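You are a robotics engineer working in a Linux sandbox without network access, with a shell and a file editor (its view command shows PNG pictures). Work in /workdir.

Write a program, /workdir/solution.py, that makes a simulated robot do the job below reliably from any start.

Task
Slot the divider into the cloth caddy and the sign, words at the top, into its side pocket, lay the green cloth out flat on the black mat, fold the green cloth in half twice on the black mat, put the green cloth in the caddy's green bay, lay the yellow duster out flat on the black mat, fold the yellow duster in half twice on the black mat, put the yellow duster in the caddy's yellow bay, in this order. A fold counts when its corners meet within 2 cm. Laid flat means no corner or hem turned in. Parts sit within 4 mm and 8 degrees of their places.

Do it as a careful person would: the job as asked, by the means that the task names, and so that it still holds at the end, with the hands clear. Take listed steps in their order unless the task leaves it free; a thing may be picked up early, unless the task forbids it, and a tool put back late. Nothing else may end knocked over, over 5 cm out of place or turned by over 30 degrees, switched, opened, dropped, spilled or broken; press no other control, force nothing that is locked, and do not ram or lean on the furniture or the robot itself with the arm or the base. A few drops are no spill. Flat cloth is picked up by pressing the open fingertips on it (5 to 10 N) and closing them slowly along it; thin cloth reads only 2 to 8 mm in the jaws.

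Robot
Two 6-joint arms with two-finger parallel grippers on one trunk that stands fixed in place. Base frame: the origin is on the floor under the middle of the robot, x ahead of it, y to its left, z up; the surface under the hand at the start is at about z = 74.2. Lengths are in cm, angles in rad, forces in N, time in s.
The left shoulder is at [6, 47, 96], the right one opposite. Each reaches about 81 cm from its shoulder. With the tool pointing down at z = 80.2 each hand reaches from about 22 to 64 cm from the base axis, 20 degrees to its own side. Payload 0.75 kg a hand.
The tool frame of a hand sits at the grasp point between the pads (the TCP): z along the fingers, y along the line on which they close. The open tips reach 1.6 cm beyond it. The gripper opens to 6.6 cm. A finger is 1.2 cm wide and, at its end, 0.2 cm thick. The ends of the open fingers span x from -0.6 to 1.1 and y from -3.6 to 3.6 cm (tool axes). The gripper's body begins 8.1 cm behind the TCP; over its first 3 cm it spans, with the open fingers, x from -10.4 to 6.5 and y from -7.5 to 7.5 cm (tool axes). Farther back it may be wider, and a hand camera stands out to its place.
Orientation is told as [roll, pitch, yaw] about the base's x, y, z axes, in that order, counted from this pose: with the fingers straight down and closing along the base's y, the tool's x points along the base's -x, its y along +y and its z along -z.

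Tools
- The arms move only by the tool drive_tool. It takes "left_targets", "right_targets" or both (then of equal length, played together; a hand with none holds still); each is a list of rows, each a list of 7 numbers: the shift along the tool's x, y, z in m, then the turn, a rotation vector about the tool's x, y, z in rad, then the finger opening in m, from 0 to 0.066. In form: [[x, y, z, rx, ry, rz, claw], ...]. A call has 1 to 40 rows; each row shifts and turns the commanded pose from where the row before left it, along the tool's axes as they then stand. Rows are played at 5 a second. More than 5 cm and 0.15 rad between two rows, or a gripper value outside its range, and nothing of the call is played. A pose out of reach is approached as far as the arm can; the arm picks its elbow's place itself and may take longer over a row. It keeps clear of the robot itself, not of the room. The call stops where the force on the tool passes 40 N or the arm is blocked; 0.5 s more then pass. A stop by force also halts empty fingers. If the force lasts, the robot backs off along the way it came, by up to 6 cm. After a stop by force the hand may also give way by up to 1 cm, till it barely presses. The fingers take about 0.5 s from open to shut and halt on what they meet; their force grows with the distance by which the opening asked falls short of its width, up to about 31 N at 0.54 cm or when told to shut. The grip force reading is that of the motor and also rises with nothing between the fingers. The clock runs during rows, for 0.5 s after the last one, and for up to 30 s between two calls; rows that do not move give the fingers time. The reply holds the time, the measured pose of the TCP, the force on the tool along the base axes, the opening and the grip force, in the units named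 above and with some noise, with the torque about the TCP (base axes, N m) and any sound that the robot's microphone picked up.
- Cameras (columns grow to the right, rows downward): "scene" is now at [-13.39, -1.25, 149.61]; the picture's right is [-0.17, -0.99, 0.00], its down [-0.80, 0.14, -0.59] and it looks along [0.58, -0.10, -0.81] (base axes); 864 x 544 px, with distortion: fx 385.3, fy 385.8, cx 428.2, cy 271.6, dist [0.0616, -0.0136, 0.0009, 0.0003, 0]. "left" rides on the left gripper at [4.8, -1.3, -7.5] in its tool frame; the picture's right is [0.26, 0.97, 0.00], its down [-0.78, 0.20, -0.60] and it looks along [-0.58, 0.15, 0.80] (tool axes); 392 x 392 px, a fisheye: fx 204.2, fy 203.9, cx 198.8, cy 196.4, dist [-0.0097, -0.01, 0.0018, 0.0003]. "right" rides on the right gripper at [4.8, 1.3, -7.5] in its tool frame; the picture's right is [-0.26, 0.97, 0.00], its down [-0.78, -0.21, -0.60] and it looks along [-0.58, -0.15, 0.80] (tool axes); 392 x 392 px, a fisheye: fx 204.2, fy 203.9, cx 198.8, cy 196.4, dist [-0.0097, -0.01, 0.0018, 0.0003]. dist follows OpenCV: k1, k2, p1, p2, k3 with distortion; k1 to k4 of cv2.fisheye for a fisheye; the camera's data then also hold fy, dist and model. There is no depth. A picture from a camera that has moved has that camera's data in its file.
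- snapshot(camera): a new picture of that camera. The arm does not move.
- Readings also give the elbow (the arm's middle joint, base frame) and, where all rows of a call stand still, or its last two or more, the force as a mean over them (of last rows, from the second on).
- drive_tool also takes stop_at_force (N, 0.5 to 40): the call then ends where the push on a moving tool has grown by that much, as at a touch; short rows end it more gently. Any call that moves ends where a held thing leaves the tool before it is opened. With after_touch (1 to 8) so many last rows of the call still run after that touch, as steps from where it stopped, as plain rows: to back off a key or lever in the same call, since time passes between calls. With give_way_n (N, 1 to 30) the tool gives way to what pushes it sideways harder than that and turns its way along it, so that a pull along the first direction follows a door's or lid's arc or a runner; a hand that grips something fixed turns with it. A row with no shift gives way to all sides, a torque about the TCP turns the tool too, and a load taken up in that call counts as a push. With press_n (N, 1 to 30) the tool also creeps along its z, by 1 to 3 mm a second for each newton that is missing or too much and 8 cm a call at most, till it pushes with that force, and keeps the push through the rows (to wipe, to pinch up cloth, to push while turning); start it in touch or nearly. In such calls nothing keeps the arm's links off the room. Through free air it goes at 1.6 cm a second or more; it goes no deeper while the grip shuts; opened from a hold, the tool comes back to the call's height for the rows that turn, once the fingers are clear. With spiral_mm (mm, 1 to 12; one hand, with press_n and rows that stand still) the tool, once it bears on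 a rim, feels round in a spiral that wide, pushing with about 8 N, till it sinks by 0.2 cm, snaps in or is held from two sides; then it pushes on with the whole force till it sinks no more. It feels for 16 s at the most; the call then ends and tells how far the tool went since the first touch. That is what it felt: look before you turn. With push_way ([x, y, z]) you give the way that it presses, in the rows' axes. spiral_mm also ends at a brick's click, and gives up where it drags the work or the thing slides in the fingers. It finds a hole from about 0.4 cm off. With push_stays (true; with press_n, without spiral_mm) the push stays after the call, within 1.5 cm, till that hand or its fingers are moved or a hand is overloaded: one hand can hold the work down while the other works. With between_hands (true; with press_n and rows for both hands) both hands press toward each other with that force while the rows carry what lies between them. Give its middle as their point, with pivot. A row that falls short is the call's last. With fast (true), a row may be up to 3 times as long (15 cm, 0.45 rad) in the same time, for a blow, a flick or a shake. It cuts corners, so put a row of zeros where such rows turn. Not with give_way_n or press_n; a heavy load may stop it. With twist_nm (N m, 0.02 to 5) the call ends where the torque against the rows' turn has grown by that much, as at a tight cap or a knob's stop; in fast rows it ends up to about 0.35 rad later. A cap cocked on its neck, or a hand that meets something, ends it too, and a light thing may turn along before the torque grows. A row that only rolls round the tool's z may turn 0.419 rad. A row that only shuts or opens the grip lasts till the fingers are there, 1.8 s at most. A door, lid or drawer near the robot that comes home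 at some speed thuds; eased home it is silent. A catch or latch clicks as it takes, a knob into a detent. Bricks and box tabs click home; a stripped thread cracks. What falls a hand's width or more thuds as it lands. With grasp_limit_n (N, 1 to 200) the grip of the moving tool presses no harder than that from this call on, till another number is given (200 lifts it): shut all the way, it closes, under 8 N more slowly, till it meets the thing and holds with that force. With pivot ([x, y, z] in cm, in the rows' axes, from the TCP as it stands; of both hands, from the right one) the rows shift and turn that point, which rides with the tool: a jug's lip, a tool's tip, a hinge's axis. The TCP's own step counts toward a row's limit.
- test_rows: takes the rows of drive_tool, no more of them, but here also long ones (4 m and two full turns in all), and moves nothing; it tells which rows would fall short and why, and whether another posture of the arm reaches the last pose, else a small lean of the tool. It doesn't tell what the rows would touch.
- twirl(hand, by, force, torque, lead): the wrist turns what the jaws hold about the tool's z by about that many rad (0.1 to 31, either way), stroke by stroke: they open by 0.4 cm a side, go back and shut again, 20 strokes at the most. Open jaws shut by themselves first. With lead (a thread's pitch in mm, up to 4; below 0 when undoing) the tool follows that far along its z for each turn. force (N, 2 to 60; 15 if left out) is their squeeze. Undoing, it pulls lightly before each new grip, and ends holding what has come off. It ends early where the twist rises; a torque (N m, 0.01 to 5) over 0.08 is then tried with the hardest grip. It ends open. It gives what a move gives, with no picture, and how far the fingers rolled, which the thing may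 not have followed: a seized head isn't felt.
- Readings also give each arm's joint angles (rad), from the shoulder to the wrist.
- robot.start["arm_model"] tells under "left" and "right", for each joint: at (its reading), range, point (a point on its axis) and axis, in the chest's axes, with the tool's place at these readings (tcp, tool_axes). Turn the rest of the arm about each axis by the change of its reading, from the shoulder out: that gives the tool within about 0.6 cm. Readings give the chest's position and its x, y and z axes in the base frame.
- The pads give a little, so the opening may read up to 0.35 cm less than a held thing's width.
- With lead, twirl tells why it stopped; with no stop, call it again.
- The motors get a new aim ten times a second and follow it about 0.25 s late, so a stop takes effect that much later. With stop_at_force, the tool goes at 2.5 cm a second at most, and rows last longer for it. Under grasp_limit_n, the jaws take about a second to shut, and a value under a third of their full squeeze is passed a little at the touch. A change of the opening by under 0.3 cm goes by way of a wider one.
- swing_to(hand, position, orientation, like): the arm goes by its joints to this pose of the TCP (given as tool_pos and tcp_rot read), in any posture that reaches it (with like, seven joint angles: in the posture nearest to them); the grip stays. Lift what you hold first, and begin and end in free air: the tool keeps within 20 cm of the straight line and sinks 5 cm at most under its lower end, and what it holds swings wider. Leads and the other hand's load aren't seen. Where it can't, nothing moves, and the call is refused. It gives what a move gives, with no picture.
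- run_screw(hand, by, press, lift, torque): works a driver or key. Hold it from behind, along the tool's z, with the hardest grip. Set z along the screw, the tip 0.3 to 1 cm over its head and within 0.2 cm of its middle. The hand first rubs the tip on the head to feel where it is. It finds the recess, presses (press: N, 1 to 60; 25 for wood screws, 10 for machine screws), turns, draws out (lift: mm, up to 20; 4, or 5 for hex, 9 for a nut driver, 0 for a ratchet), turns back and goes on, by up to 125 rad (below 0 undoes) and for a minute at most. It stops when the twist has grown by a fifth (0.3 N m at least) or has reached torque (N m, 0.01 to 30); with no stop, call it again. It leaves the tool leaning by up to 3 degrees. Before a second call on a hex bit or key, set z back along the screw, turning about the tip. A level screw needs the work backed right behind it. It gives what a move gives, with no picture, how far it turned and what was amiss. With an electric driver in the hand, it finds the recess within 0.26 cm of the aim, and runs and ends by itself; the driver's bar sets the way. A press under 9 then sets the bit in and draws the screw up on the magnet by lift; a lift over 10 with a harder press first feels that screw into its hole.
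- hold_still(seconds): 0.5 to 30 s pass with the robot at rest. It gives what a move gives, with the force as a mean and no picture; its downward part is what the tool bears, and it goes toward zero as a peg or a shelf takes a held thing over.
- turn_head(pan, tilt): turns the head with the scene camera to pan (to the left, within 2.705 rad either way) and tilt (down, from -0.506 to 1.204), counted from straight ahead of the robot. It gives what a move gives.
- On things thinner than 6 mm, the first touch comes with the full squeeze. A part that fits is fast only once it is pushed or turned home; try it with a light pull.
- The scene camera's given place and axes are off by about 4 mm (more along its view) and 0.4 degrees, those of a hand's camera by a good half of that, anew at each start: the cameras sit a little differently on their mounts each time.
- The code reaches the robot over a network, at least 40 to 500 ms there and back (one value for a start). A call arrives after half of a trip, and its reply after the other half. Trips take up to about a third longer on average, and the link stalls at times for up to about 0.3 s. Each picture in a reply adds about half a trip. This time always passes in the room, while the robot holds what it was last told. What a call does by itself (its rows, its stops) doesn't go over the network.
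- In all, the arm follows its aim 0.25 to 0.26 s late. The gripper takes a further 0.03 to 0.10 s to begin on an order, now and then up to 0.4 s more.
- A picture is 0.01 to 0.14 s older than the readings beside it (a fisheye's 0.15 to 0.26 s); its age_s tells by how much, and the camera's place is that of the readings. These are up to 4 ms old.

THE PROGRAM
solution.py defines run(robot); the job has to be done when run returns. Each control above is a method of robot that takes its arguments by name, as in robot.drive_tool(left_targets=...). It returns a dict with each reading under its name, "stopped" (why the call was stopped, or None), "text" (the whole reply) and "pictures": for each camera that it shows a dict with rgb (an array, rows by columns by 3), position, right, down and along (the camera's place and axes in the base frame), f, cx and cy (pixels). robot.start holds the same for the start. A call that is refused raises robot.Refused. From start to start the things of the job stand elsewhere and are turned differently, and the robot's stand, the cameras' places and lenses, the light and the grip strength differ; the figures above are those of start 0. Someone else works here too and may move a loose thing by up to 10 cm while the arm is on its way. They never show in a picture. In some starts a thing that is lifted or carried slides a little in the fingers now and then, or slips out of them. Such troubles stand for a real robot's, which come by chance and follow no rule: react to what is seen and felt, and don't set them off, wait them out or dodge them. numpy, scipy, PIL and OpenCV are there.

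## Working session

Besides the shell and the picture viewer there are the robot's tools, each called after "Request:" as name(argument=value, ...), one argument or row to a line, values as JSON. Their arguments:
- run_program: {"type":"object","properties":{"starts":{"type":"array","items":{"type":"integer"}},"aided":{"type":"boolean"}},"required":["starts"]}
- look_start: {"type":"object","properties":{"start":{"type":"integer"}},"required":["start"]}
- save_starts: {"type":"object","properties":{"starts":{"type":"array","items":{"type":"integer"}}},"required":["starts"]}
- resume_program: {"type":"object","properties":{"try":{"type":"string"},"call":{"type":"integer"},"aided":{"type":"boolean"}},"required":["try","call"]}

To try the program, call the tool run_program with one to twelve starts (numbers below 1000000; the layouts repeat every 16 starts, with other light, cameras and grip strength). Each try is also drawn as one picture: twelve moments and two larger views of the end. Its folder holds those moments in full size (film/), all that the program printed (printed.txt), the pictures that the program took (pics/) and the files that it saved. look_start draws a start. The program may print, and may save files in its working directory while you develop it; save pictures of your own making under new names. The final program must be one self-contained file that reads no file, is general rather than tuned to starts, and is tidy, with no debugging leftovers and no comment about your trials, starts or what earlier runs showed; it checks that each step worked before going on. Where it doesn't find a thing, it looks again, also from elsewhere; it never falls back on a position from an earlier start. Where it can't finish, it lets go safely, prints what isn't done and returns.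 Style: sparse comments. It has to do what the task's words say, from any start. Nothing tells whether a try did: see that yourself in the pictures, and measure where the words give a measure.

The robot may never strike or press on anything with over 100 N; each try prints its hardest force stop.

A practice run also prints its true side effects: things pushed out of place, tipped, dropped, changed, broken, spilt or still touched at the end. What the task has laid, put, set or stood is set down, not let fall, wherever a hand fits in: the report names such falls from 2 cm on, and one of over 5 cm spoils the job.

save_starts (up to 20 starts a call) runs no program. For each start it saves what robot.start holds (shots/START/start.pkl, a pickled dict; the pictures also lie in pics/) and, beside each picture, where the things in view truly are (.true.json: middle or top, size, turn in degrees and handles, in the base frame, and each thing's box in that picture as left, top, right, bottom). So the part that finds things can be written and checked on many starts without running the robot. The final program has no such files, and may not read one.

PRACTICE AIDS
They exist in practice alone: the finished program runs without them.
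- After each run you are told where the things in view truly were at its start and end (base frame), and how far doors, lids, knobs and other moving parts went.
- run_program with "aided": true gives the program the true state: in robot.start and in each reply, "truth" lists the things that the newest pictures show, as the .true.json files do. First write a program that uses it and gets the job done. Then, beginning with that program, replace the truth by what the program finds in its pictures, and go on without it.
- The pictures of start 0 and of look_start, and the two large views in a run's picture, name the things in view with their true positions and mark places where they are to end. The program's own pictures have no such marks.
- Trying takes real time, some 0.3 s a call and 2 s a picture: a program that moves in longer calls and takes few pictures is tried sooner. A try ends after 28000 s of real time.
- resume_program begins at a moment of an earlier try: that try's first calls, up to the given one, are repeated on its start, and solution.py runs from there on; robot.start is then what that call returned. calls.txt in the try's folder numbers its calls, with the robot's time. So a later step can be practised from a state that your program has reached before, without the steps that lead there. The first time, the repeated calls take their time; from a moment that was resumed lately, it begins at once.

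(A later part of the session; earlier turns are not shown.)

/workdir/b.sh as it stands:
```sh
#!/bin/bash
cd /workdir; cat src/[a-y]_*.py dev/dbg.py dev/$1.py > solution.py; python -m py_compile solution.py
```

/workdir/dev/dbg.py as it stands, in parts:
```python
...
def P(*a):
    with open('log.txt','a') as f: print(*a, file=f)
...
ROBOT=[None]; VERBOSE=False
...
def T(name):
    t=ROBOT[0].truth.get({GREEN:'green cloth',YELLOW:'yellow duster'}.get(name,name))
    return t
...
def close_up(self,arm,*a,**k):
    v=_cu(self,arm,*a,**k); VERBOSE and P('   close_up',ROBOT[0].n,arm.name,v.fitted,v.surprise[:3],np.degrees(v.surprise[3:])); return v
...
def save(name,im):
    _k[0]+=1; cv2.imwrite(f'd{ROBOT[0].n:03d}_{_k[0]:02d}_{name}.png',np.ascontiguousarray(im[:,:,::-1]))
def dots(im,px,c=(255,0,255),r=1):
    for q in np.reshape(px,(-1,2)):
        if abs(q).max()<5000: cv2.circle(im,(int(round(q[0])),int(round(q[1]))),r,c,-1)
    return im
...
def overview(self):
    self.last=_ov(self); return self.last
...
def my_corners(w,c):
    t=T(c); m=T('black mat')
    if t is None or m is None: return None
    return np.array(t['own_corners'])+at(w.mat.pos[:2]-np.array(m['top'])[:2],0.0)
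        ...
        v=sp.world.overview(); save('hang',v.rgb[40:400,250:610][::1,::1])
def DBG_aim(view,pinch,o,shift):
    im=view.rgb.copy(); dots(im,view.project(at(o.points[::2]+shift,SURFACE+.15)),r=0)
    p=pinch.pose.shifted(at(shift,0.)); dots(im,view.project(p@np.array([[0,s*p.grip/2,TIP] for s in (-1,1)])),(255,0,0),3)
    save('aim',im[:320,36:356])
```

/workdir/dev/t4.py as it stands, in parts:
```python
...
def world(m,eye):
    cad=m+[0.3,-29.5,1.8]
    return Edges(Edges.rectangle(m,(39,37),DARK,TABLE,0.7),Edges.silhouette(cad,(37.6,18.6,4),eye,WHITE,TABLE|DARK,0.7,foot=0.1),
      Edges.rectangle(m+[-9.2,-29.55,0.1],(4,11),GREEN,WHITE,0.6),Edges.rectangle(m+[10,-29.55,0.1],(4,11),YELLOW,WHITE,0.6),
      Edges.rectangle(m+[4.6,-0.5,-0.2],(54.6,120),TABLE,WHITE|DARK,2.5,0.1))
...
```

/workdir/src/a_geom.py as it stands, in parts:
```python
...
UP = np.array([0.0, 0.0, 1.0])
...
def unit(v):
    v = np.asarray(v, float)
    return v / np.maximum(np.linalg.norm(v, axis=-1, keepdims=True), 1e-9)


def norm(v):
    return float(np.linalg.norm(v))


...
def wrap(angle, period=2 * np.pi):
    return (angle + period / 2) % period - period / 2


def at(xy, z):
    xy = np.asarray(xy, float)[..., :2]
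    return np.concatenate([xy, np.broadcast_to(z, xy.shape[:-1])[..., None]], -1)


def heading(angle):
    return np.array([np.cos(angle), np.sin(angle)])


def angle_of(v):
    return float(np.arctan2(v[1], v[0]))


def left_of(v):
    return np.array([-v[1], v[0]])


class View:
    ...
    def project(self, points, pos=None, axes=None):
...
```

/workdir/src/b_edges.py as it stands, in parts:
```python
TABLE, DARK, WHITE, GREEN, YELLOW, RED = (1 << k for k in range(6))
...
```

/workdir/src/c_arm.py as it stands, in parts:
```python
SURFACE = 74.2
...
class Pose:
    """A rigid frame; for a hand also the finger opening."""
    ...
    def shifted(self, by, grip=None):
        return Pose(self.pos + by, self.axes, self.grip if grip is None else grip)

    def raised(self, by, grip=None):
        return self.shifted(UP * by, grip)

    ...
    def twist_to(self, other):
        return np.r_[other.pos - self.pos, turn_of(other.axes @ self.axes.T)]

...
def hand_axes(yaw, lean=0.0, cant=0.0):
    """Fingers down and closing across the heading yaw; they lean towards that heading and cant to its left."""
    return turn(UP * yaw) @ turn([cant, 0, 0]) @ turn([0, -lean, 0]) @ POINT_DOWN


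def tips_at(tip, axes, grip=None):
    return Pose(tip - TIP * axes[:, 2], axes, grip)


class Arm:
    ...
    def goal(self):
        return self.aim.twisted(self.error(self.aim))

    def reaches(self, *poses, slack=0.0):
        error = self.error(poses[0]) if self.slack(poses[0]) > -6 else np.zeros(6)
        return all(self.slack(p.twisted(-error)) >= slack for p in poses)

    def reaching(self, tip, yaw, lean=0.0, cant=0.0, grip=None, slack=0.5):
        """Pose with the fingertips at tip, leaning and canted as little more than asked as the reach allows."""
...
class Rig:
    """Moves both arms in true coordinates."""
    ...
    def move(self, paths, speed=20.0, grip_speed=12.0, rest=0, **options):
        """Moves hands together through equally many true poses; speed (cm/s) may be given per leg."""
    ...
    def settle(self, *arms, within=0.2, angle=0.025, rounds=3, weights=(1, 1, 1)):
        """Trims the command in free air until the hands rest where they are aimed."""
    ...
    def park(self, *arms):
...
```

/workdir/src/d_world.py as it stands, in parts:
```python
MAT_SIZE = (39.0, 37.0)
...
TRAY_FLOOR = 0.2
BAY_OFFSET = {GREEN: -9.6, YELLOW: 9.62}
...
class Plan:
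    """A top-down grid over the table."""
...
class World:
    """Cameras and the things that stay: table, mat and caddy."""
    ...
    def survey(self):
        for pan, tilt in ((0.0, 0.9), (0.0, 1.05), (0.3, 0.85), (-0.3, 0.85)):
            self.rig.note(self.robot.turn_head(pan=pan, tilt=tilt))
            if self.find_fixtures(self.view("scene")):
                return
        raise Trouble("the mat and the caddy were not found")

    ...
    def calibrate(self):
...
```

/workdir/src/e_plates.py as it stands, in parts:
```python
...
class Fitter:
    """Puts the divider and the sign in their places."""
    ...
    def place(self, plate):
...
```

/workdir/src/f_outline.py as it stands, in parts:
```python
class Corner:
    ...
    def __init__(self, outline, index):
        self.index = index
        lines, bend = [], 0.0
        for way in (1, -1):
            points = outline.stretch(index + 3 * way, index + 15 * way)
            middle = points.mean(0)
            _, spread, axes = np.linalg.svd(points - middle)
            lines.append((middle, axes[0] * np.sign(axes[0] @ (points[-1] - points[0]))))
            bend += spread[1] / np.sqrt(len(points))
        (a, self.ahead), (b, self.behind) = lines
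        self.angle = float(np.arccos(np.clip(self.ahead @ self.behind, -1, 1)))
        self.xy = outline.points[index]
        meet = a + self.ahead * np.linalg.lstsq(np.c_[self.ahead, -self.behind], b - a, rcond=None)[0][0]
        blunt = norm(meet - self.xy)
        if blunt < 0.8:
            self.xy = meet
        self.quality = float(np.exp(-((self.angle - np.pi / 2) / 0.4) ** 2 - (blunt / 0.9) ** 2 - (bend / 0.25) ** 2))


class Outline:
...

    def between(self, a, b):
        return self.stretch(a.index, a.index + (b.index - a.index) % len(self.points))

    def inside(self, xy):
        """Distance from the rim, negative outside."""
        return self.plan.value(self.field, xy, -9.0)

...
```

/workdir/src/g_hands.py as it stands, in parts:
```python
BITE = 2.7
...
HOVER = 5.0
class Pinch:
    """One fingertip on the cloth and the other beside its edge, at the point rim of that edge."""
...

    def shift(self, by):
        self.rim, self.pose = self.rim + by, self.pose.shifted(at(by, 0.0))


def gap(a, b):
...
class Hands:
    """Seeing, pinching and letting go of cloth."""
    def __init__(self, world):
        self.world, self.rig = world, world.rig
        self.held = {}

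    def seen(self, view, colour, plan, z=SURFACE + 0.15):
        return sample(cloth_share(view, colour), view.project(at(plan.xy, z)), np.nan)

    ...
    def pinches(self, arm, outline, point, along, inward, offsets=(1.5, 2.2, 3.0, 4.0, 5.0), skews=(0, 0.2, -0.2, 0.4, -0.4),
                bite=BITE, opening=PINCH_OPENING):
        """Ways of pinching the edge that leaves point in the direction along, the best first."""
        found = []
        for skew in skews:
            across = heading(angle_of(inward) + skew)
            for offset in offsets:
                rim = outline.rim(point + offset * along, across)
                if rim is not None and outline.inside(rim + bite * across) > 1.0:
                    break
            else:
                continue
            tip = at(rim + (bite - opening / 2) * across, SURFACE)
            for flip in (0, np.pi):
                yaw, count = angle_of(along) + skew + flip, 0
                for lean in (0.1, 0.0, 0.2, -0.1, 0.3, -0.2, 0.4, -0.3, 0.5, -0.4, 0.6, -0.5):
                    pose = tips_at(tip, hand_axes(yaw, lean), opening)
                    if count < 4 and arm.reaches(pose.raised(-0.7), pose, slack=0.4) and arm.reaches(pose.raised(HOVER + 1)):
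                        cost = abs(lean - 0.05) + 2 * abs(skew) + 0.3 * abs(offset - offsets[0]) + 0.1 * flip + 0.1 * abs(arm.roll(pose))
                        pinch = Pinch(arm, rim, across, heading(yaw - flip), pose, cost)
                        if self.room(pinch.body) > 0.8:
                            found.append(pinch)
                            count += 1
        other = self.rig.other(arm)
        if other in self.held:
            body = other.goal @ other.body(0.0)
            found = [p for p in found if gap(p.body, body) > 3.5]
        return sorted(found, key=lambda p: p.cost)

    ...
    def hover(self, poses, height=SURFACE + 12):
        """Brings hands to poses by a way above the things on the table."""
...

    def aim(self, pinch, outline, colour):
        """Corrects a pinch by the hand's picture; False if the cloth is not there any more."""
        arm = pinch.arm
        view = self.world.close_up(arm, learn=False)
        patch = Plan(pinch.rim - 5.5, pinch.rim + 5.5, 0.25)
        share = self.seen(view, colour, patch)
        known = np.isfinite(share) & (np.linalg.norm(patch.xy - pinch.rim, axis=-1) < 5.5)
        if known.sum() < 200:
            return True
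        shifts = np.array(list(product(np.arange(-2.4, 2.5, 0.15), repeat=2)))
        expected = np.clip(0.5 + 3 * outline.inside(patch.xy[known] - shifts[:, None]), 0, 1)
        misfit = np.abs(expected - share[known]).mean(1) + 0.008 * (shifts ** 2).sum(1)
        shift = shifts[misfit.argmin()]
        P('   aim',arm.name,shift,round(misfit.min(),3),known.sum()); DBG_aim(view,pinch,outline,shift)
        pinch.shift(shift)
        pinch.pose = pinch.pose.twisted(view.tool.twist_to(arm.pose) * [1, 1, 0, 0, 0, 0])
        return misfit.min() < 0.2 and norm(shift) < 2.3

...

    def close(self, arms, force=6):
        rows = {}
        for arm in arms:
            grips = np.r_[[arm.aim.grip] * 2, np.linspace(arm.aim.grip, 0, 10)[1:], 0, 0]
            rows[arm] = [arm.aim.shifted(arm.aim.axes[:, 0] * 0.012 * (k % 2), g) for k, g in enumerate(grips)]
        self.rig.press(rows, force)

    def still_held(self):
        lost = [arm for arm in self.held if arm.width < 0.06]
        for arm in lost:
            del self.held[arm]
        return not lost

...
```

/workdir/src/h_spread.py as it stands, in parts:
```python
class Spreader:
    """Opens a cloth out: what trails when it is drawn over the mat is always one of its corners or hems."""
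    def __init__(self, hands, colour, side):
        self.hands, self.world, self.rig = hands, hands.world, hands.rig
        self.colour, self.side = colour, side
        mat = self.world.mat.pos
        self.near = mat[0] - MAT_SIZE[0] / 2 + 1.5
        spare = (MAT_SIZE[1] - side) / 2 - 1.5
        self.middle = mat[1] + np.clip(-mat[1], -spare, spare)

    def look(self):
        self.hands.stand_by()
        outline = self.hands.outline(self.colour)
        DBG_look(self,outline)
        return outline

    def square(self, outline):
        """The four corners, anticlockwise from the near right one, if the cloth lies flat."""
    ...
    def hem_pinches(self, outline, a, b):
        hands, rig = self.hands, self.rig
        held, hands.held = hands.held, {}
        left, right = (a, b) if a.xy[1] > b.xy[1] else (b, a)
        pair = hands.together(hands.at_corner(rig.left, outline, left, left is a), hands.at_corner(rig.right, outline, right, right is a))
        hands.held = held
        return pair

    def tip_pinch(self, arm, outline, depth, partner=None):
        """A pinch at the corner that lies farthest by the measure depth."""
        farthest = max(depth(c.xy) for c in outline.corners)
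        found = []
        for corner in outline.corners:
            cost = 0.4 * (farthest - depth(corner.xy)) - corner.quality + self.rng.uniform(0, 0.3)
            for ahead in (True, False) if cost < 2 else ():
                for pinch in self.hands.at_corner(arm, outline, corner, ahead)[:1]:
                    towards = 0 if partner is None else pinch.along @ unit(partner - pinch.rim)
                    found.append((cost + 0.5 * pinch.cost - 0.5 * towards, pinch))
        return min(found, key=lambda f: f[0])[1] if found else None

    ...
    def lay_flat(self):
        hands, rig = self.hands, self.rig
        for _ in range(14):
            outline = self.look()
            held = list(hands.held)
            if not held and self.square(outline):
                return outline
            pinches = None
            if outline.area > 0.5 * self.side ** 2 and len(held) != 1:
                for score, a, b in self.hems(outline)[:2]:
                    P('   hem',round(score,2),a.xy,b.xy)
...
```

View /workdir/v/a.png

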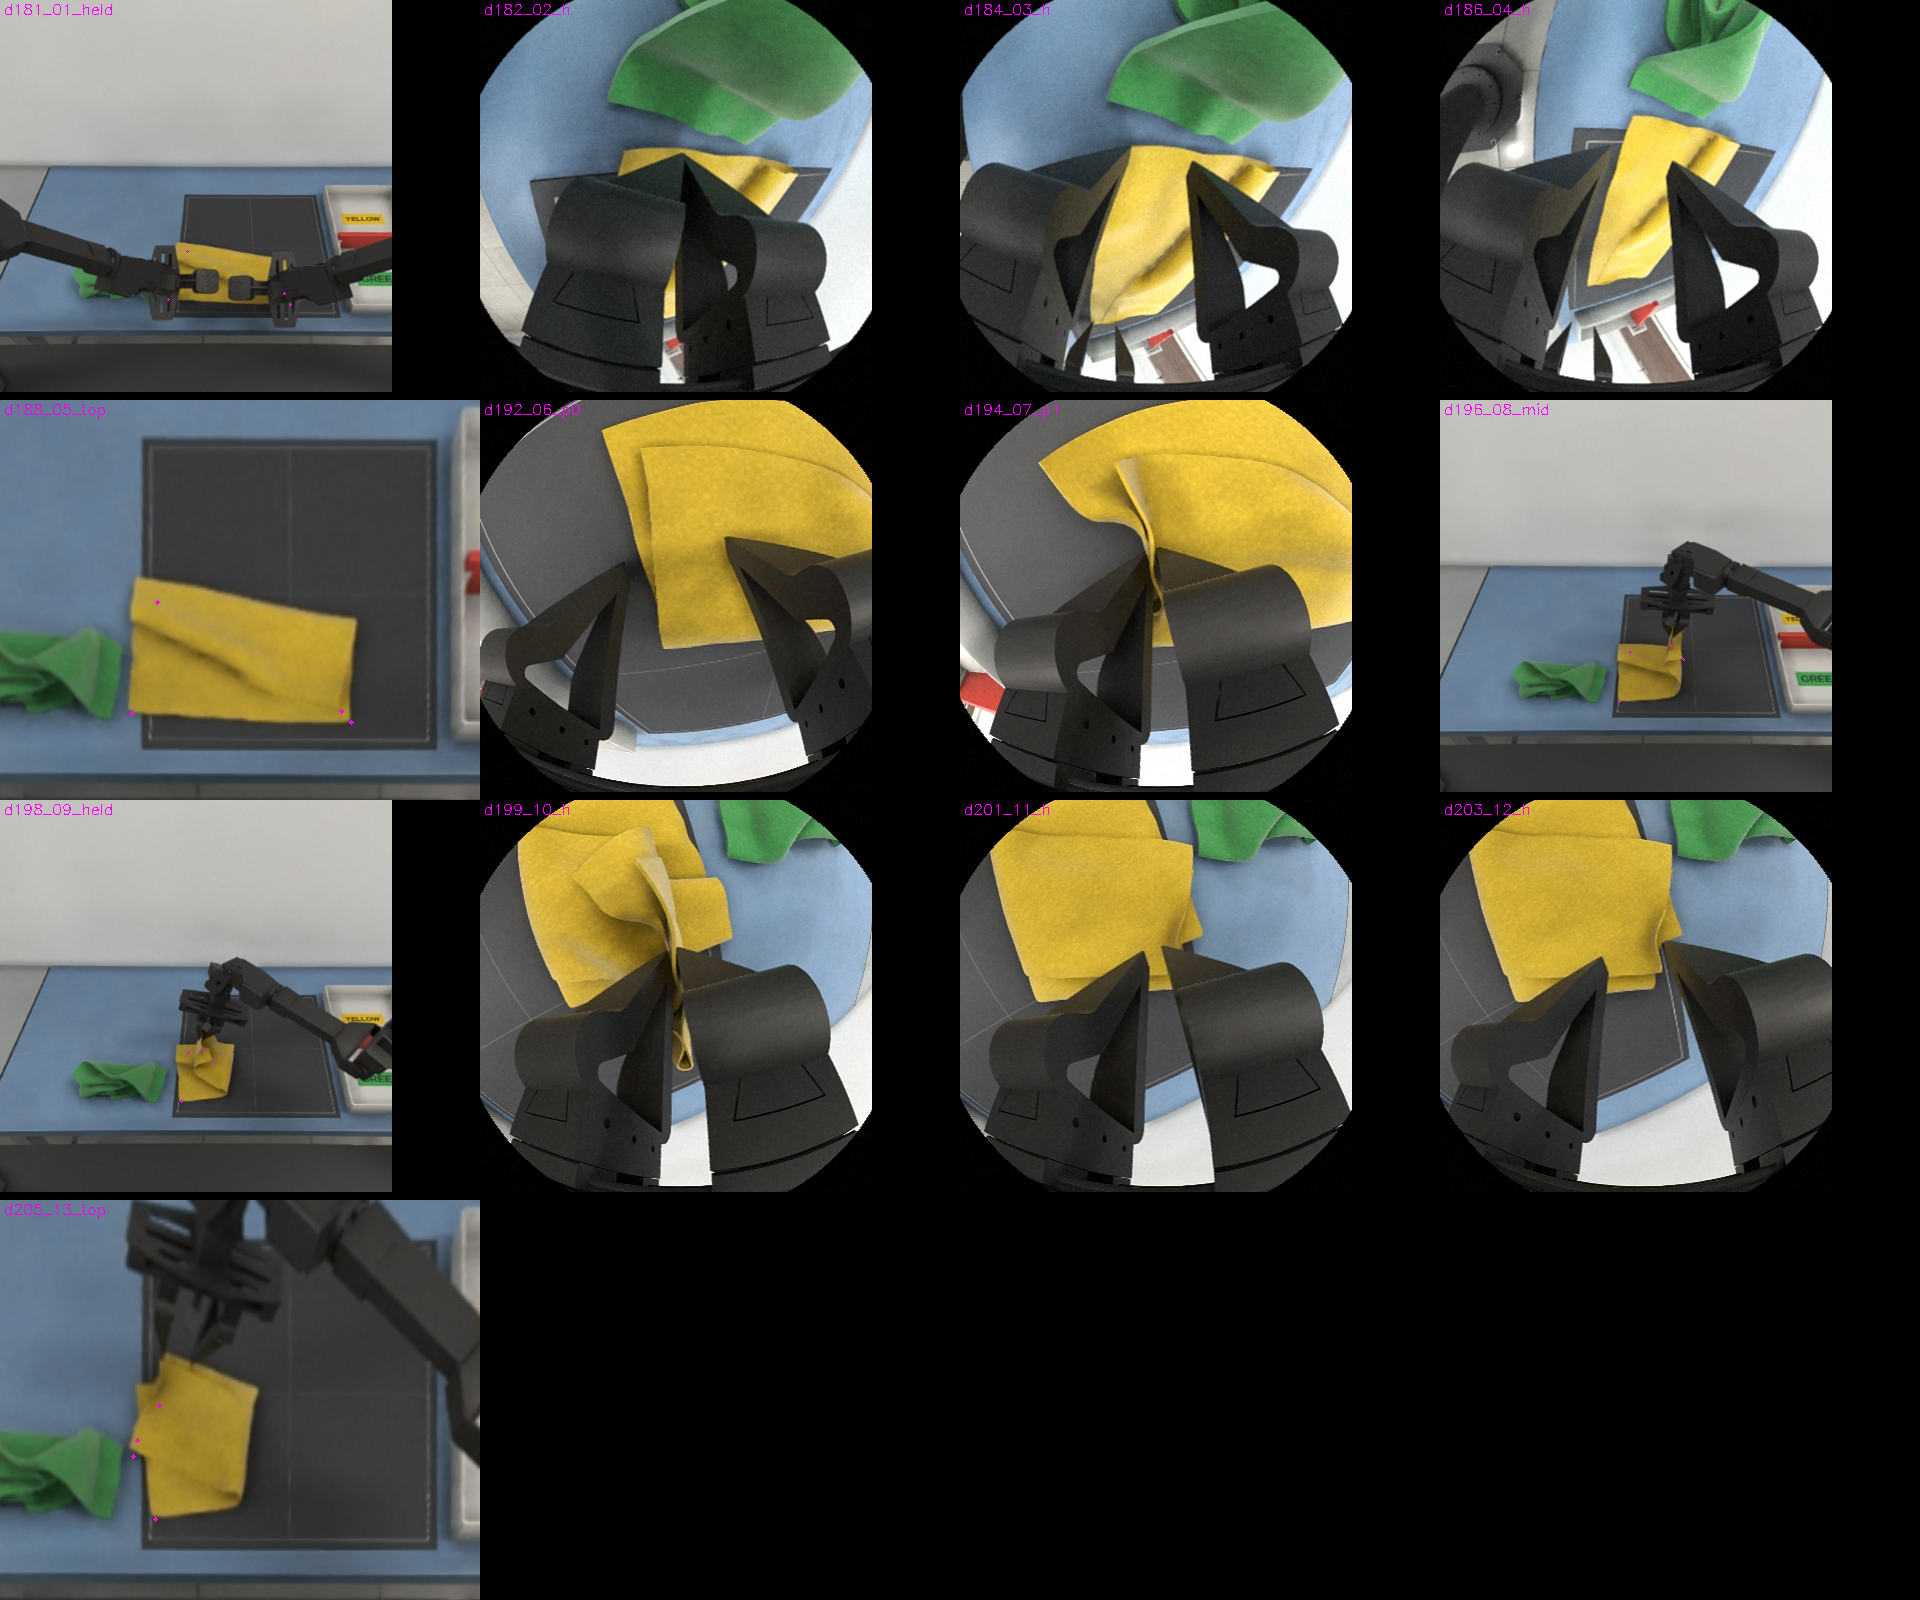

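```bash
cd /workdir; python - <<'E'
import re
p='src/f_outline.py'; s=open(p).read()
s=s.replace("""        self.quality = float(np.exp(-((self.angle - np.pi / 2) / 0.4) ** 2 - (blunt / 0.9) ** 2 - (bend / 0.25) ** 2))
""","""        self.inward = unit(self.ahead + self.behind)
        self.quality = float(np.exp(-((self.angle - np.pi / 2) / 0.4) ** 2 - (blunt / 0.9) ** 2 - (bend / 0.25) ** 2))
        self.sharpness = float(np.clip((2.2 - outline.wedge(index)) / 0.8, 0, 1))
""")
s=s.replace("""    def between(self, a, b):""","""    def wedge(self, index):
        a, tip, b = self.points[(index + np.array([-8, 0, 8])) % len(self.points)]
        return float(np.arccos(np.clip(unit(a - tip) @ unit(b - tip), -1, 1)))

    def corner_near(self, xy, within=3.0):
        near = [c for c in self.corners if norm(c.xy - xy) < within]
        return min(near, key=lambda c: norm(c.xy - xy) - 2 * c.sharpness, default=None)

    def between(self, a, b):""")
open(p,'w').write(s)

p='src/g_hands.py'; s=open(p).read()
a=s.index("    def aim(self"); b=s.index("    def close(self")
s=s[:a]+'''    def locate(self, arm, outline, colour, point):
        """How far the hand's picture puts the outline near point from where it is expected; None if it is not there."""
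        view = self.world.close_up(arm, learn=False)
        own = view.tool.twist_to(arm.pose)[:2]
        patch = Plan(point - 5.5, point + 5.5, 0.25)
        share = self.seen(view, colour, patch)
        known = np.isfinite(share) & (np.linalg.norm(patch.xy - point, axis=-1) < 5.5)
        if known.sum() < 200:
            return own
        shifts = np.array(list(product(np.arange(-2.4, 2.5, 0.15), repeat=2)))
        expected = np.clip(0.5 + 3 * outline.inside(patch.xy[known] - shifts[:, None]), 0, 1)
        misfit = np.abs(expected - share[known]).mean(1) + 0.008 * (shifts ** 2).sum(1)
        shift = shifts[misfit.argmin()]
        P('   locate',arm.name,shift,own,view.fitted,round(misfit.min(),3),known.sum()); DBG_aim(view,point,outline,shift)
        return shift + own if misfit.min() < 0.2 and norm(shift) < 2.0 else None

    def take(self, pinches, outline, colour):
        """Makes the pinches; True if all of them hold."""
        rig, arms = self.rig, [p.arm for p in pinches]
        self.hover({p.arm: p.pose.raised(HOVER) for p in pinches})
        for p in pinches:
            shift = self.locate(p.arm, outline, colour, p.rim)
            if shift is None:
                self.missed.append(p.rim)
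                return False
            p.pose = p.pose.shifted(at(shift, 0.0))
        rig.move({p.arm: p.pose.raised(1.3) for p in pinches}, 10, rest=1)
        rig.settle(*arms, within=0.15, rounds=2, weights=(1, 1, 0.4))
        rig.move({p.arm: p.pose.raised(-0.4) for p in pinches}, 4)
        for p in pinches:
            p.miss = (p.arm.pose.tip - p.pose.tip)[:2]
        self.close(arms)
        for p in pinches:
            P('   pinched',p.arm.name,p.arm.width,'at',p.rim,'miss',p.miss,p.arm.pose.tip-p.pose.tip,p.arm.force,ROBOT[0].time)
            self.held[p.arm] = p
        rig.move({arm: arm.pose.raised(2.5, 0.0) for arm in arms}, 8)
        self.missed = [] if self.still_held() else self.missed + [p.rim for p in pinches if p.arm not in self.held]
        return not self.missed

'''+s[b:]
s=s.replace("""
    def shift(self, by):
        self.rim, self.pose = self.rim + by, self.pose.shifted(at(by, 0.0))
""","")
s=s.replace("        self.held = {}\n","        self.held, self.missed = {}, []\n",1)
s=s.replace("""                        pinch = Pinch(arm, rim,""","""                        cost += sum(norm(rim - spot) < 3 for spot in self.missed)
                        pinch = Pinch(arm, rim,""")
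open(p,'w').write(s)

p='src/h_spread.py'; s=open(p).read()
s=s.replace("""            cost = 0.4 * (farthest - depth(corner.xy)) - corner.quality + self.rng.uniform(0, 0.3)
""","""            # seen from the head, raised folds look like corners on the far side
            hidden = max(-corner.inward @ unit(corner.xy), 0) * (outline.area < 0.4 * self.side ** 2 and partner is None)
            cost = 0.4 * (farthest - depth(corner.xy)) - corner.sharpness + hidden + self.rng.uniform(0, 0.2)
""")
s=s.replace("found.append((cost + 0.5 * pinch.cost - 0.5 * towards, pinch))","found.append((cost + 0.6 * pinch.cost - 0.5 * towards, pinch))")
s=s.replace("self.near = mat[0] - MAT_SIZE[0] / 2 + 1.5","self.near = mat[0] - MAT_SIZE[0] / 2 + 1.5")
open(p,'w').write(s)

p='dev/dbg.py'; s=open(p).read()
a=s.index("def DBG_aim")
s=s[:a]+'''def DBG_aim(view,point,o,shift):
    im=view.rgb.copy(); dots(im,view.project(at(o.points[::2]+shift,SURFACE+.15)),r=0)
    dots(im,view.project(at(point+shift,SURFACE)),(255,0,0),3)
    save('aim',im[:320,36:356])
def DBG_state(sp,tag,pic=True):
    w=sp.world; v=w.overview(); t=T(sp.colour); c=my_corners(w,sp.colour)
    P('STATE',tag,ROBOT[0].n,'t',ROBOT[0].time,[a.width for a in w.rig.arms],t and (t['lies_open'],np.round(c,1).tolist()))
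    if pic:
        im=v.rgb.copy()
        if c is not None: dots(im,v.project(c))
        save(tag,im[130:450,290:610])
def DBG_hand(sp,arm,tag):
    v=sp.world.close_up(arm,learn=False); c=my_corners(sp.world,sp.colour)
    with open(f'h{ROBOT[0].n:03d}_{tag}.pkl','wb') as f: pickle.dump(({k:x for k,x in v.__dict__.items() if k!='tool'},c,sp.colour),f)
    save(tag,v.rgb[:320,36:356])
'''
open(p,'w').write(s)
E
cat > src/i_fold.py <<'E'


class Folder:
    """Folds a flat cloth towards the robot, then across, and lays it in its bay."""

    def __init__(self, spreader):
        self.spreader, self.hands, self.world, self.rig = spreader, spreader.hands, spreader.world, spreader.rig
        self.colour, self.side = spreader.colour, spreader.side

    def targets(self, expected):
        """The outline while the cloth is held, and its corners near the expected places."""
        outline = self.hands.outline(self.colour)
        corners = [outline and outline.corner_near(xy, 4.0) for xy in expected]
        P('   targets',expected,[c and c.xy for c in corners])
        return outline, corners if all(corners) else None

    def arc(self, arm, end, facing, height):
        """The way of a held hem over the cloth, ending above end."""
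        here = arm.goal
        forward = unit(end - here.tip[:2])
        cant = -0.45 * np.sign(forward @ left_of(heading(facing)))
        turning = wrap(facing - here.facing)
        return [arm.reaching(at(here.tip[:2] + (end - here.tip[:2]) * share, SURFACE + z), here.facing + turning * share, 0.1,
                             cant * tilt, grip=0.0, slack=1.0)
                for share, z, tilt in ((0.25, 0.85 * height, 0.2), (0.55, height, 0.6), (0.8, 0.75 * height, 0.9), (0.97, 3.5, 1))]

    def lay_down(self, ends, forward, height):
        rig = self.rig
        poses = {arm: tips_at(at(end, SURFACE + height), arm.goal.axes, 0.0) for arm, end in ends.items()}
        rig.move(poses, 6, rest=1)
        rig.settle(*poses, within=0.12, rounds=3, weights=(1, 1, 0.5))
        P('   laid',[(a.pose.tip-p.tip,a.width) for a,p in poses.items()])
        sweep = at(forward, 0.0)
        rig.move({arm: [pose.shifted(0.8 * sweep + 0.3 * UP, 2.6), pose.shifted(3.3 * sweep + 0.7 * UP), pose.shifted(3.3 * sweep + 6.5 * UP, 5.5)]
                  for arm, pose in poses.items()}, (8, 8, 10), grip_speed=4)
        self.hands.held.clear()

    def fold_towards(self, outline, corners):
        hands, rig = self.hands, self.rig
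        near_right, far_right, far_left, near_left = corners
        pinches = self.spreader.hem_pinches(outline, far_right, far_left)
        if not pinches or not hands.take(pinches, outline, self.colour):
            return False
        drag = -2.0 * pinches[0].inward
        outline, targets = self.targets([near_left.xy + drag, near_right.xy + drag])
        if not targets:
            return False
        across = unit(targets[0].xy - targets[1].xy)
        forward, ends, paths = left_of(across), {}, {}
        for pinch, source, target in zip(pinches, (far_left, far_right), targets):
            arm, hem = pinch.arm, unit(far_left.xy - far_right.xy)
            spot = pinch.rim + BITE * pinch.inward + pinch.miss - source.xy
            ends[arm] = target.xy + across * (spot @ hem) - forward * (spot @ left_of(hem))
            paths[arm] = self.arc(arm, ends[arm], wrap(angle_of(across) + angle_of(hem) - pinch.pose.facing), 8.5)
        rig.move(paths, 12, rest=1)
        if not hands.still_held():
            return False
        for arm, target in zip(rig.arms, targets):
            shift = hands.locate(arm, outline, self.colour, target.xy)
            ends[arm] = ends[arm] + (0 if shift is None else shift)
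        DBG_state(self,'over',False)
        self.lay_down(ends, forward, 1.0)
        for a in rig.arms: DBG_hand(self,a,'f1'+a.name)
        return True

    def box(self, outline):
        """The corners nearest to those of the outline's bounding box, anticlockwise from the near right one."""
        points = cv2.boxPoints(cv2.minAreaRect(outline.points.astype(np.float32)))
        corners = [outline.corner_near(p, 4.0) for p in sorted(points, key=lambda p: angle_of(p - outline.centre))]
        return corners if all(corners) else None

    def fold_across(self, outline):
        hands, rig = self.hands, self.rig
        corners = self.box(outline)
        if not corners:
            return False
        for arm in sorted(rig.arms, key=lambda a: -a.side * outline.centre[1]):
            source, target = ([c.xy for c in pair] for pair in (corners[:2], corners[:1:-1])[::-int(arm.side)])
            hem = unit(source[1] - source[0])
            pinches = hands.pinches(arm, outline, source[0], hem, -arm.side * left_of(hem), (self.side / 4 - 0.7,), (0,), 3.0, 5.0)
            if pinches:
                break
        else:
            return False
        pinch = pinches[0]
        if not hands.take([pinch], outline, self.colour):
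            return False
        spot = pinch.rim + 3.0 * pinch.inward + pinch.miss - source[0]
        pull = 0.0
        while pull < 6 and not arm.reaches(tips_at(at(np.mean(target, 0) - (5 + pull) * pinch.inward, SURFACE + 3), hand_axes(0, 0.1, 0.2 * arm.side)), slack=1):
            pull += 1.0
        if pull:
            rig.move({arm: arm.goal.shifted(at(-pull * pinch.inward, 0.0))}, 6)
        outline, targets = self.targets([xy - (2.5 + pull) * pinch.inward for xy in target])
        if not targets:
            return False
        edge = unit(targets[1].xy - targets[0].xy)
        forward = -arm.side * left_of(edge)
        end = targets[0].xy + edge * (spot @ hem) - forward * (spot @ pinch.inward)
        P('   pull',pull,'end',end,spot)
        rig.move({arm: self.arc(arm, end, wrap(angle_of(edge) + angle_of(hem) - pinch.pose.facing), 9.5)}, 12, rest=1)
        if not hands.still_held():
            return False
        view = self.world.close_up(arm, learn=False)
        DBG_aim(view,end,outline,0*end); P('   own',view.fitted,view.tool.twist_to(arm.pose)[:3]); DBG_state(self,'over',False)
        self.lay_down({arm: end + view.tool.twist_to(arm.pose)[:2]}, forward, 1.3)
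        DBG_hand(self,arm,'f2'+arm.name)
        return True

    def stow(self, outline):
        hands, rig, arm = self.hands, self.rig, self.rig.right
        corners = self.box(outline)
        if not corners:
            return False
        a, b = corners[0].xy, corners[3].xy
        hem = unit(b - a)
        pinches = hands.pinches(arm, outline, a, hem, -left_of(hem), (norm(b - a) / 2,), (0,), 3.2, 5.0)
        if not pinches or not hands.take(pinches[:1], outline, self.colour):
            return False
        pinch, here = pinches[0], arm.goal
        bay = self.world.caddy @ Pose([BAY_OFFSET[self.colour], 0, TRAY_FLOOR])
        facing = wrap(pinch.pose.facing + bay.yaw - np.pi / 2 - angle_of(pinch.inward))
        length = self.side / 2 - 3.2
        lift = [arm.reaching(here.tip + at(pinch.inward * d, z), here.facing, 0.1, grip=0.0) for d, z in ((3, 6), (7, 12), (8, 18))]
        way = [arm.reaching(bay @ [0, y - self.side / 4, z], facing, 0.1, grip=0.0)
               for y, z in ((1.0, 21), (1.0, length + 1.5), (0.4 * length, 0.8 * length), (0.8 * length, 0.45 * length), (length, 1.6))]
        rig.move({arm: lift + way[:1]}, 12, rest=3)
        DBG_state(self,'hang')
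        if not hands.still_held():
            return False
        rig.move({arm: way[1:]}, 8, rest=1)
        DBG_state(self,'in')
        rig.move({arm: [arm.goal.raised(0.2, 2.6), arm.goal.raised(8, 2.6)]}, 8, grip_speed=4)
        hands.held.clear()
        DBG_hand(self,arm,'stow')
        return True
E
cat > dev/p_x.py <<'E'
def cloth(h,colour):
    sp=Spreader(h,colour,28.0); f=Folder(sp)
    o=sp.lay_flat(); P('FLAT')
    if not f.fold_towards(o,sp.square(o)): P('fold1 failed'); return False
    o=sp.look()
    if not f.fold_across(o): P('fold2 failed'); return False
    o=sp.look()
    if not f.stow(o): P('stow failed'); return False
    h.rig.park(); DBG_state(sp,'end'); return True
@guarded
def run(robot):
    rig=Rig(robot); w=World(rig); rig.park(); w.survey(); w.calibrate(); f=Fitter(w); f.place(f.divider); f.place(f.sign)
    h=Hands(w); cloth(h,GREEN)
E
sed -i 's/for _ in range(14):/for _ in range(9):/' src/h_spread.py; ./b.sh p_x
```

```text
(no output)
```

Request:
run_program(
  starts=[1,2,4,5,6,10],
  aided=true,
)

```text
start 1: the program ran to its end; ended at 107 s after 79 calls; force stops 0; side effects: none; picture: runs/018_start1/film.png
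truly, at the start (base frame, cm): red divider middle [52.1, -8.3, 76.7], turned -116.0 degrees; white sign middle [42.7, -10.6, 77.7], turned -76.0 degrees; green cloth middle [37.0, 18.4, 77.0], its own corners [[42.8, 25.4, 74.6], [33.9, 20.5, 74.3], [29.9, 11.3, 74.8], [40.1, 28.1, 79.7]], 20% lying open; black mat top [47.7, -6.5, 74.2], turned -90.0 degrees; caddy's green bay top [38.4, -36.0, 74.4], turned -90.0 degrees; yellow duster middle [56.7, 24.0, 75.5], its own corners [[58.2, 31.0, 74.1], [60.7, 20.0, 74.1], [59.5, 19.0, 77.2], [52.7, 35.1, 74.2]], 31% lying open; caddy's yellow bay top [57.6, -36.0, 74.4], turned -90.0 degrees; cloth caddy middle [48.0, -37.0, 76.0], turned -90.0 degrees
truly, at the end (base frame, cm): red divider middle [48.0, -35.8, 76.9], turned -90.0 degrees; white sign middle [48.0, -46.2, 77.9], turned -180.0 degrees; green cloth middle [37.0, 18.4, 77.0], its own corners [[42.8, 25.4, 74.6], [33.9, 20.5, 74.3], [29.9, 11.3, 74.8], [40.1, 28.1, 79.7]], 20% lying open; black mat top [47.7, -6.5, 74.2], turned -90.0 degrees; caddy's green bay top [38.4, -35.9, 74.4], turned -90.0 degrees; yellow duster middle [56.7, 24.0, 75.5], its own corners [[58.2, 31.0, 74.1], [60.7, 20.0, 74.1], [59.5, 19.0, 77.2], [52.7, 35.1, 74.2]], 31% lying open; caddy's yellow bay top [57.6, -35.9, 74.4], turned -90.0 degrees; cloth caddy middle [48.0, -37.0, 76.0], turned -90.0 degrees
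CRASH

start 2: the program ran to its end; ended at 448 s after 251 calls; force stops 4, the hardest at 52 N; side effects: none; picture: runs/018_start2/film.png
truly, at the start (base frame, cm): red divider middle [54.6, -0.7, 76.7], turned -90.0 degrees; white sign middle [50.0, 8.1, 77.7], turned -125.0 degrees; green cloth middle [38.3, 35.3, 77.0], its own corners [[44.4, 42.5, 74.8], [35.5, 38.1, 74.3], [31.3, 28.3, 74.3], [43.6, 43.6, 78.7]], 19% lying open; black mat top [47.7, 3.5, 74.2], turned -90.0 degrees; caddy's green bay top [38.4, -26.0, 74.4], turned -90.0 degrees; yellow duster middle [56.7, 34.0, 75.5], its own corners [[58.2, 41.0, 74.1], [60.7, 29.9, 74.1], [59.5, 29.0, 77.2], [52.8, 45.1, 74.2]], 31% lying open; caddy's yellow bay top [57.6, -26.0, 74.4], turned -90.0 degrees; light switch middle [78.7, -65.0, 115.0], turned to 9.0 degrees (shut -9.0, open 9.0)
truly, at the end (base frame, cm): red divider middle [53.4, -24.2, 76.9], turned -90.0 degrees; white sign middle [53.5, -34.6, 77.9], turned 0.0 degrees; green cloth middle [39.0, -28.0, 77.3], its own corners [[43.0, -20.6, 74.7], [35.0, -19.8, 80.5], [31.2, -22.4, 78.6], [32.5, -21.4, 77.9]], 28% lying open; black mat top [47.7, 3.5, 74.2], turned -90.0 degrees; caddy's green bay top [43.9, -24.3, 74.4], turned -90.0 degrees; yellow duster middle [56.7, 34.0, 75.5], its own corners [[58.2, 41.0, 74.1], [60.7, 29.9, 74.1], [59.5, 29.0, 77.2], [52.8, 45.1, 74.2]], 31% lying open; caddy's yellow bay top [63.1, -24.3, 74.4], turned -90.0 degrees; cloth caddy middle [53.5, -25.3, 76.0], turned -90.0 degrees
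truly, parts that move: light switch turns from -9 (shut) to 9 (open) degrees: 9 at the start, 9 to 9 on the way, 9 at the end

start 4: the program ran to its end; ended at 328 s after 183 calls; force stops 0; side effects: none; picture: runs/018_start4/film.png
truly, at the start (base frame, cm): red divider middle [50.3, -5.5, 76.7], turned -102.0 degrees; white sign middle [47.7, -19.6, 77.7], turned -121.0 degrees; green cloth middle [38.2, 26.6, 76.8], its own corners [[44.0, 34.7, 75.1], [35.5, 30.0, 74.3], [30.8, 21.4, 74.3], [45.0, 33.8, 75.9]], 20% lying open; black mat top [47.7, -6.5, 74.2], turned -90.0 degrees; caddy's green bay top [38.4, -36.0, 74.4], turned -90.0 degrees; yellow duster middle [56.7, 24.0, 75.5], its own corners [[58.2, 31.0, 74.1], [60.7, 19.9, 74.1], [59.5, 19.0, 77.2], [52.8, 35.1, 74.2]], 31% lying open; caddy's yellow bay top [57.6, -36.0, 74.4], turned -90.0 degrees; cloth caddy middle [48.0, -37.0, 76.0], turned -90.0 degrees
truly, at the end (base frame, cm): red divider middle [48.1, -35.9, 76.9], turned -90.0 degrees; white sign middle [48.1, -46.4, 77.9], turned 180.0 degrees; green cloth middle [38.9, -37.8, 76.3], its own corners [[37.6, -29.5, 74.7], [41.1, -32.4, 75.6], [30.3, -32.6, 74.9], [31.8, -31.2, 74.9]], 28% lying open; black mat top [47.7, -6.5, 74.2], turned -90.0 degrees; caddy's green bay top [38.4, -36.0, 74.4], turned -90.0 degrees; yellow duster middle [57.3, 23.8, 75.4], its own corners [[58.2, 31.0, 74.1], [61.2, 20.1, 74.1], [61.4, 20.4, 76.8], [52.2, 34.6, 74.2]], 31% lying open; caddy's yellow bay top [57.6, -36.0, 74.4], turned -90.0 degrees; cloth caddy middle [48.0, -37.0, 76.0], turned -90.0 degrees

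start 5: the program ran to its end; ended at 293 s after 197 calls; force stops 0; side effects: none; picture: runs/018_start5/film.png
truly, at the start (base frame, cm): red divider middle [43.9, -0.2, 76.7], turned -58.0 degrees; white sign middle [56.0, -16.7, 77.7], turned -87.0 degrees; green cloth middle [33.7, 26.4, 76.7], its own corners [[39.6, 34.0, 74.8], [31.0, 29.6, 74.3], [26.1, 21.7, 74.3], [40.2, 34.3, 76.1]], 20% lying open; black mat top [47.7, -6.5, 74.2], turned -90.0 degrees; caddy's green bay top [38.4, -36.0, 74.4], turned -90.0 degrees; yellow duster middle [59.9, 22.6, 75.5], its own corners [[60.9, 30.7, 74.1], [64.0, 18.7, 74.1], [60.6, 22.3, 78.0], [54.4, 32.9, 74.2]], 29% lying open; caddy's yellow bay top [57.6, -36.0, 74.4], turned -90.0 degrees; cloth caddy middle [48.0, -37.0, 76.0], turned -90.0 degrees
truly, at the end (base frame, cm): red divider middle [48.0, -35.8, 76.9], turned -90.0 degrees; white sign middle [48.0, -46.2, 77.9], turned -180.0 degrees; green cloth middle [36.2, -4.0, 75.4], its own corners [[31.2, 3.5, 75.8], [30.0, 3.8, 75.6], [29.7, 3.9, 74.5], [27.1, -4.6, 74.9]], 31% lying open; black mat top [47.7, -6.5, 74.2], turned -90.0 degrees; caddy's green bay top [38.4, -36.0, 74.4], turned -90.0 degrees; yellow duster middle [60.1, 22.5, 75.5], its own corners [[60.9, 30.8, 74.1], [64.3, 18.8, 74.1], [60.4, 22.5, 77.9], [54.4, 32.9, 74.2]], 30% lying open; caddy's yellow bay top [57.6, -36.0, 74.4], turned -90.0 degrees; cloth caddy middle [48.0, -37.0, 76.0], turned -90.0 degrees

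start 6: the program ran to its end; ended at 121 s after 73 calls; force stops 0; side effects: none; picture: runs/018_start6/film.png
truly, at the start (base frame, cm): red divider middle [54.7, -0.6, 76.7], turned -116.0 degrees; white sign middle [42.1, -18.2, 77.7], turned -108.0 degrees; green cloth middle [37.4, 25.9, 76.9], its own corners [[43.6, 32.6, 74.4], [35.0, 28.3, 74.3], [30.1, 21.3, 74.7], [41.3, 35.4, 78.7]], 20% lying open; black mat top [47.7, -6.5, 74.2], turned -90.0 degrees; caddy's green bay top [38.4, -36.0, 74.4], turned -90.0 degrees; yellow duster middle [56.7, 24.0, 75.5], its own corners [[58.2, 31.0, 74.1], [60.7, 19.9, 74.1], [59.5, 19.0, 77.2], [52.8, 35.1, 74.2]], 31% lying open; caddy's yellow bay top [57.6, -36.0, 74.4], turned -90.0 degrees; cloth caddy middle [48.0, -37.0, 76.0], turned -90.0 degrees
truly, at the end (base frame, cm): red divider middle [49.0, -36.1, 78.2], turned -89.0 degrees; white sign middle [42.1, -18.2, 77.7], turned -108.0 degrees; green cloth middle [37.4, 25.9, 76.9], its own corners [[43.6, 32.6, 74.4], [35.0, 28.3, 74.3], [30.1, 21.3, 74.7], [41.3, 35.4, 78.7]], 20% lying open; black mat top [47.7, -6.5, 74.2], turned -90.0 degrees; caddy's green bay top [39.3, -36.2, 74.4], turned -90.0 degrees; yellow duster middle [56.7, 24.0, 75.5], its own corners [[58.2, 31.0, 74.1], [60.7, 19.9, 74.1], [59.5, 19.0, 77.2], [52.8, 35.1, 74.2]], 31% lying open; caddy's yellow bay top [58.5, -36.1, 74.4], turned -90.0 degrees; cloth caddy middle [48.9, -37.2, 76.0], turned -90.0 degrees
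CRASH

start 10: the program ran to its end; ended at 329 s after 185 calls; force stops 0; side effects: none; picture: runs/018_start10/film.png
truly, at the start (base frame, cm): red divider middle [53.1, -14.4, 76.7], turned -117.0 degrees; white sign middle [37.4, -13.2, 77.7], turned -107.0 degrees; green cloth middle [35.9, 27.9, 77.1], its own corners [[40.4, 35.6, 74.7], [33.0, 29.7, 74.3], [29.6, 21.7, 74.5], [40.9, 36.5, 77.8]], 19% lying open; black mat top [47.7, -6.5, 74.2], turned -90.0 degrees; caddy's green bay top [38.4, -36.0, 74.4], turned -90.0 degrees; yellow duster middle [56.7, 24.0, 75.5], its own corners [[58.2, 31.0, 74.1], [60.7, 19.9, 74.1], [59.5, 19.0, 77.2], [52.8, 35.1, 74.2]], 31% lying open; caddy's yellow bay top [57.6, -36.0, 74.4], turned -90.0 degrees
truly, at the end (base frame, cm): red divider middle [48.0, -35.8, 76.9], turned -90.0 degrees; white sign middle [48.1, -46.2, 77.9], turned 180.0 degrees; green cloth middle [37.0, -37.7, 76.5], its own corners [[43.5, -31.6, 75.9], [37.5, -29.2, 74.7], [32.8, -29.4, 75.2], [29.8, -32.6, 77.6]], 22% lying open; black mat top [47.7, -6.5, 74.2], turned -90.0 degrees; caddy's green bay top [38.4, -36.0, 74.4], turned -90.0 degrees; yellow duster middle [57.0, 24.1, 75.5], its own corners [[58.2, 31.0, 74.1], [61.0, 20.1, 74.1], [60.8, 19.9, 77.2], [52.6, 35.1, 74.2]], 31% lying open; caddy's yellow bay top [57.6, -36.0, 74.4], turned -90.0 degrees; cloth caddy middle [48.0, -37.0, 76.0], turned -90.0 degrees
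```

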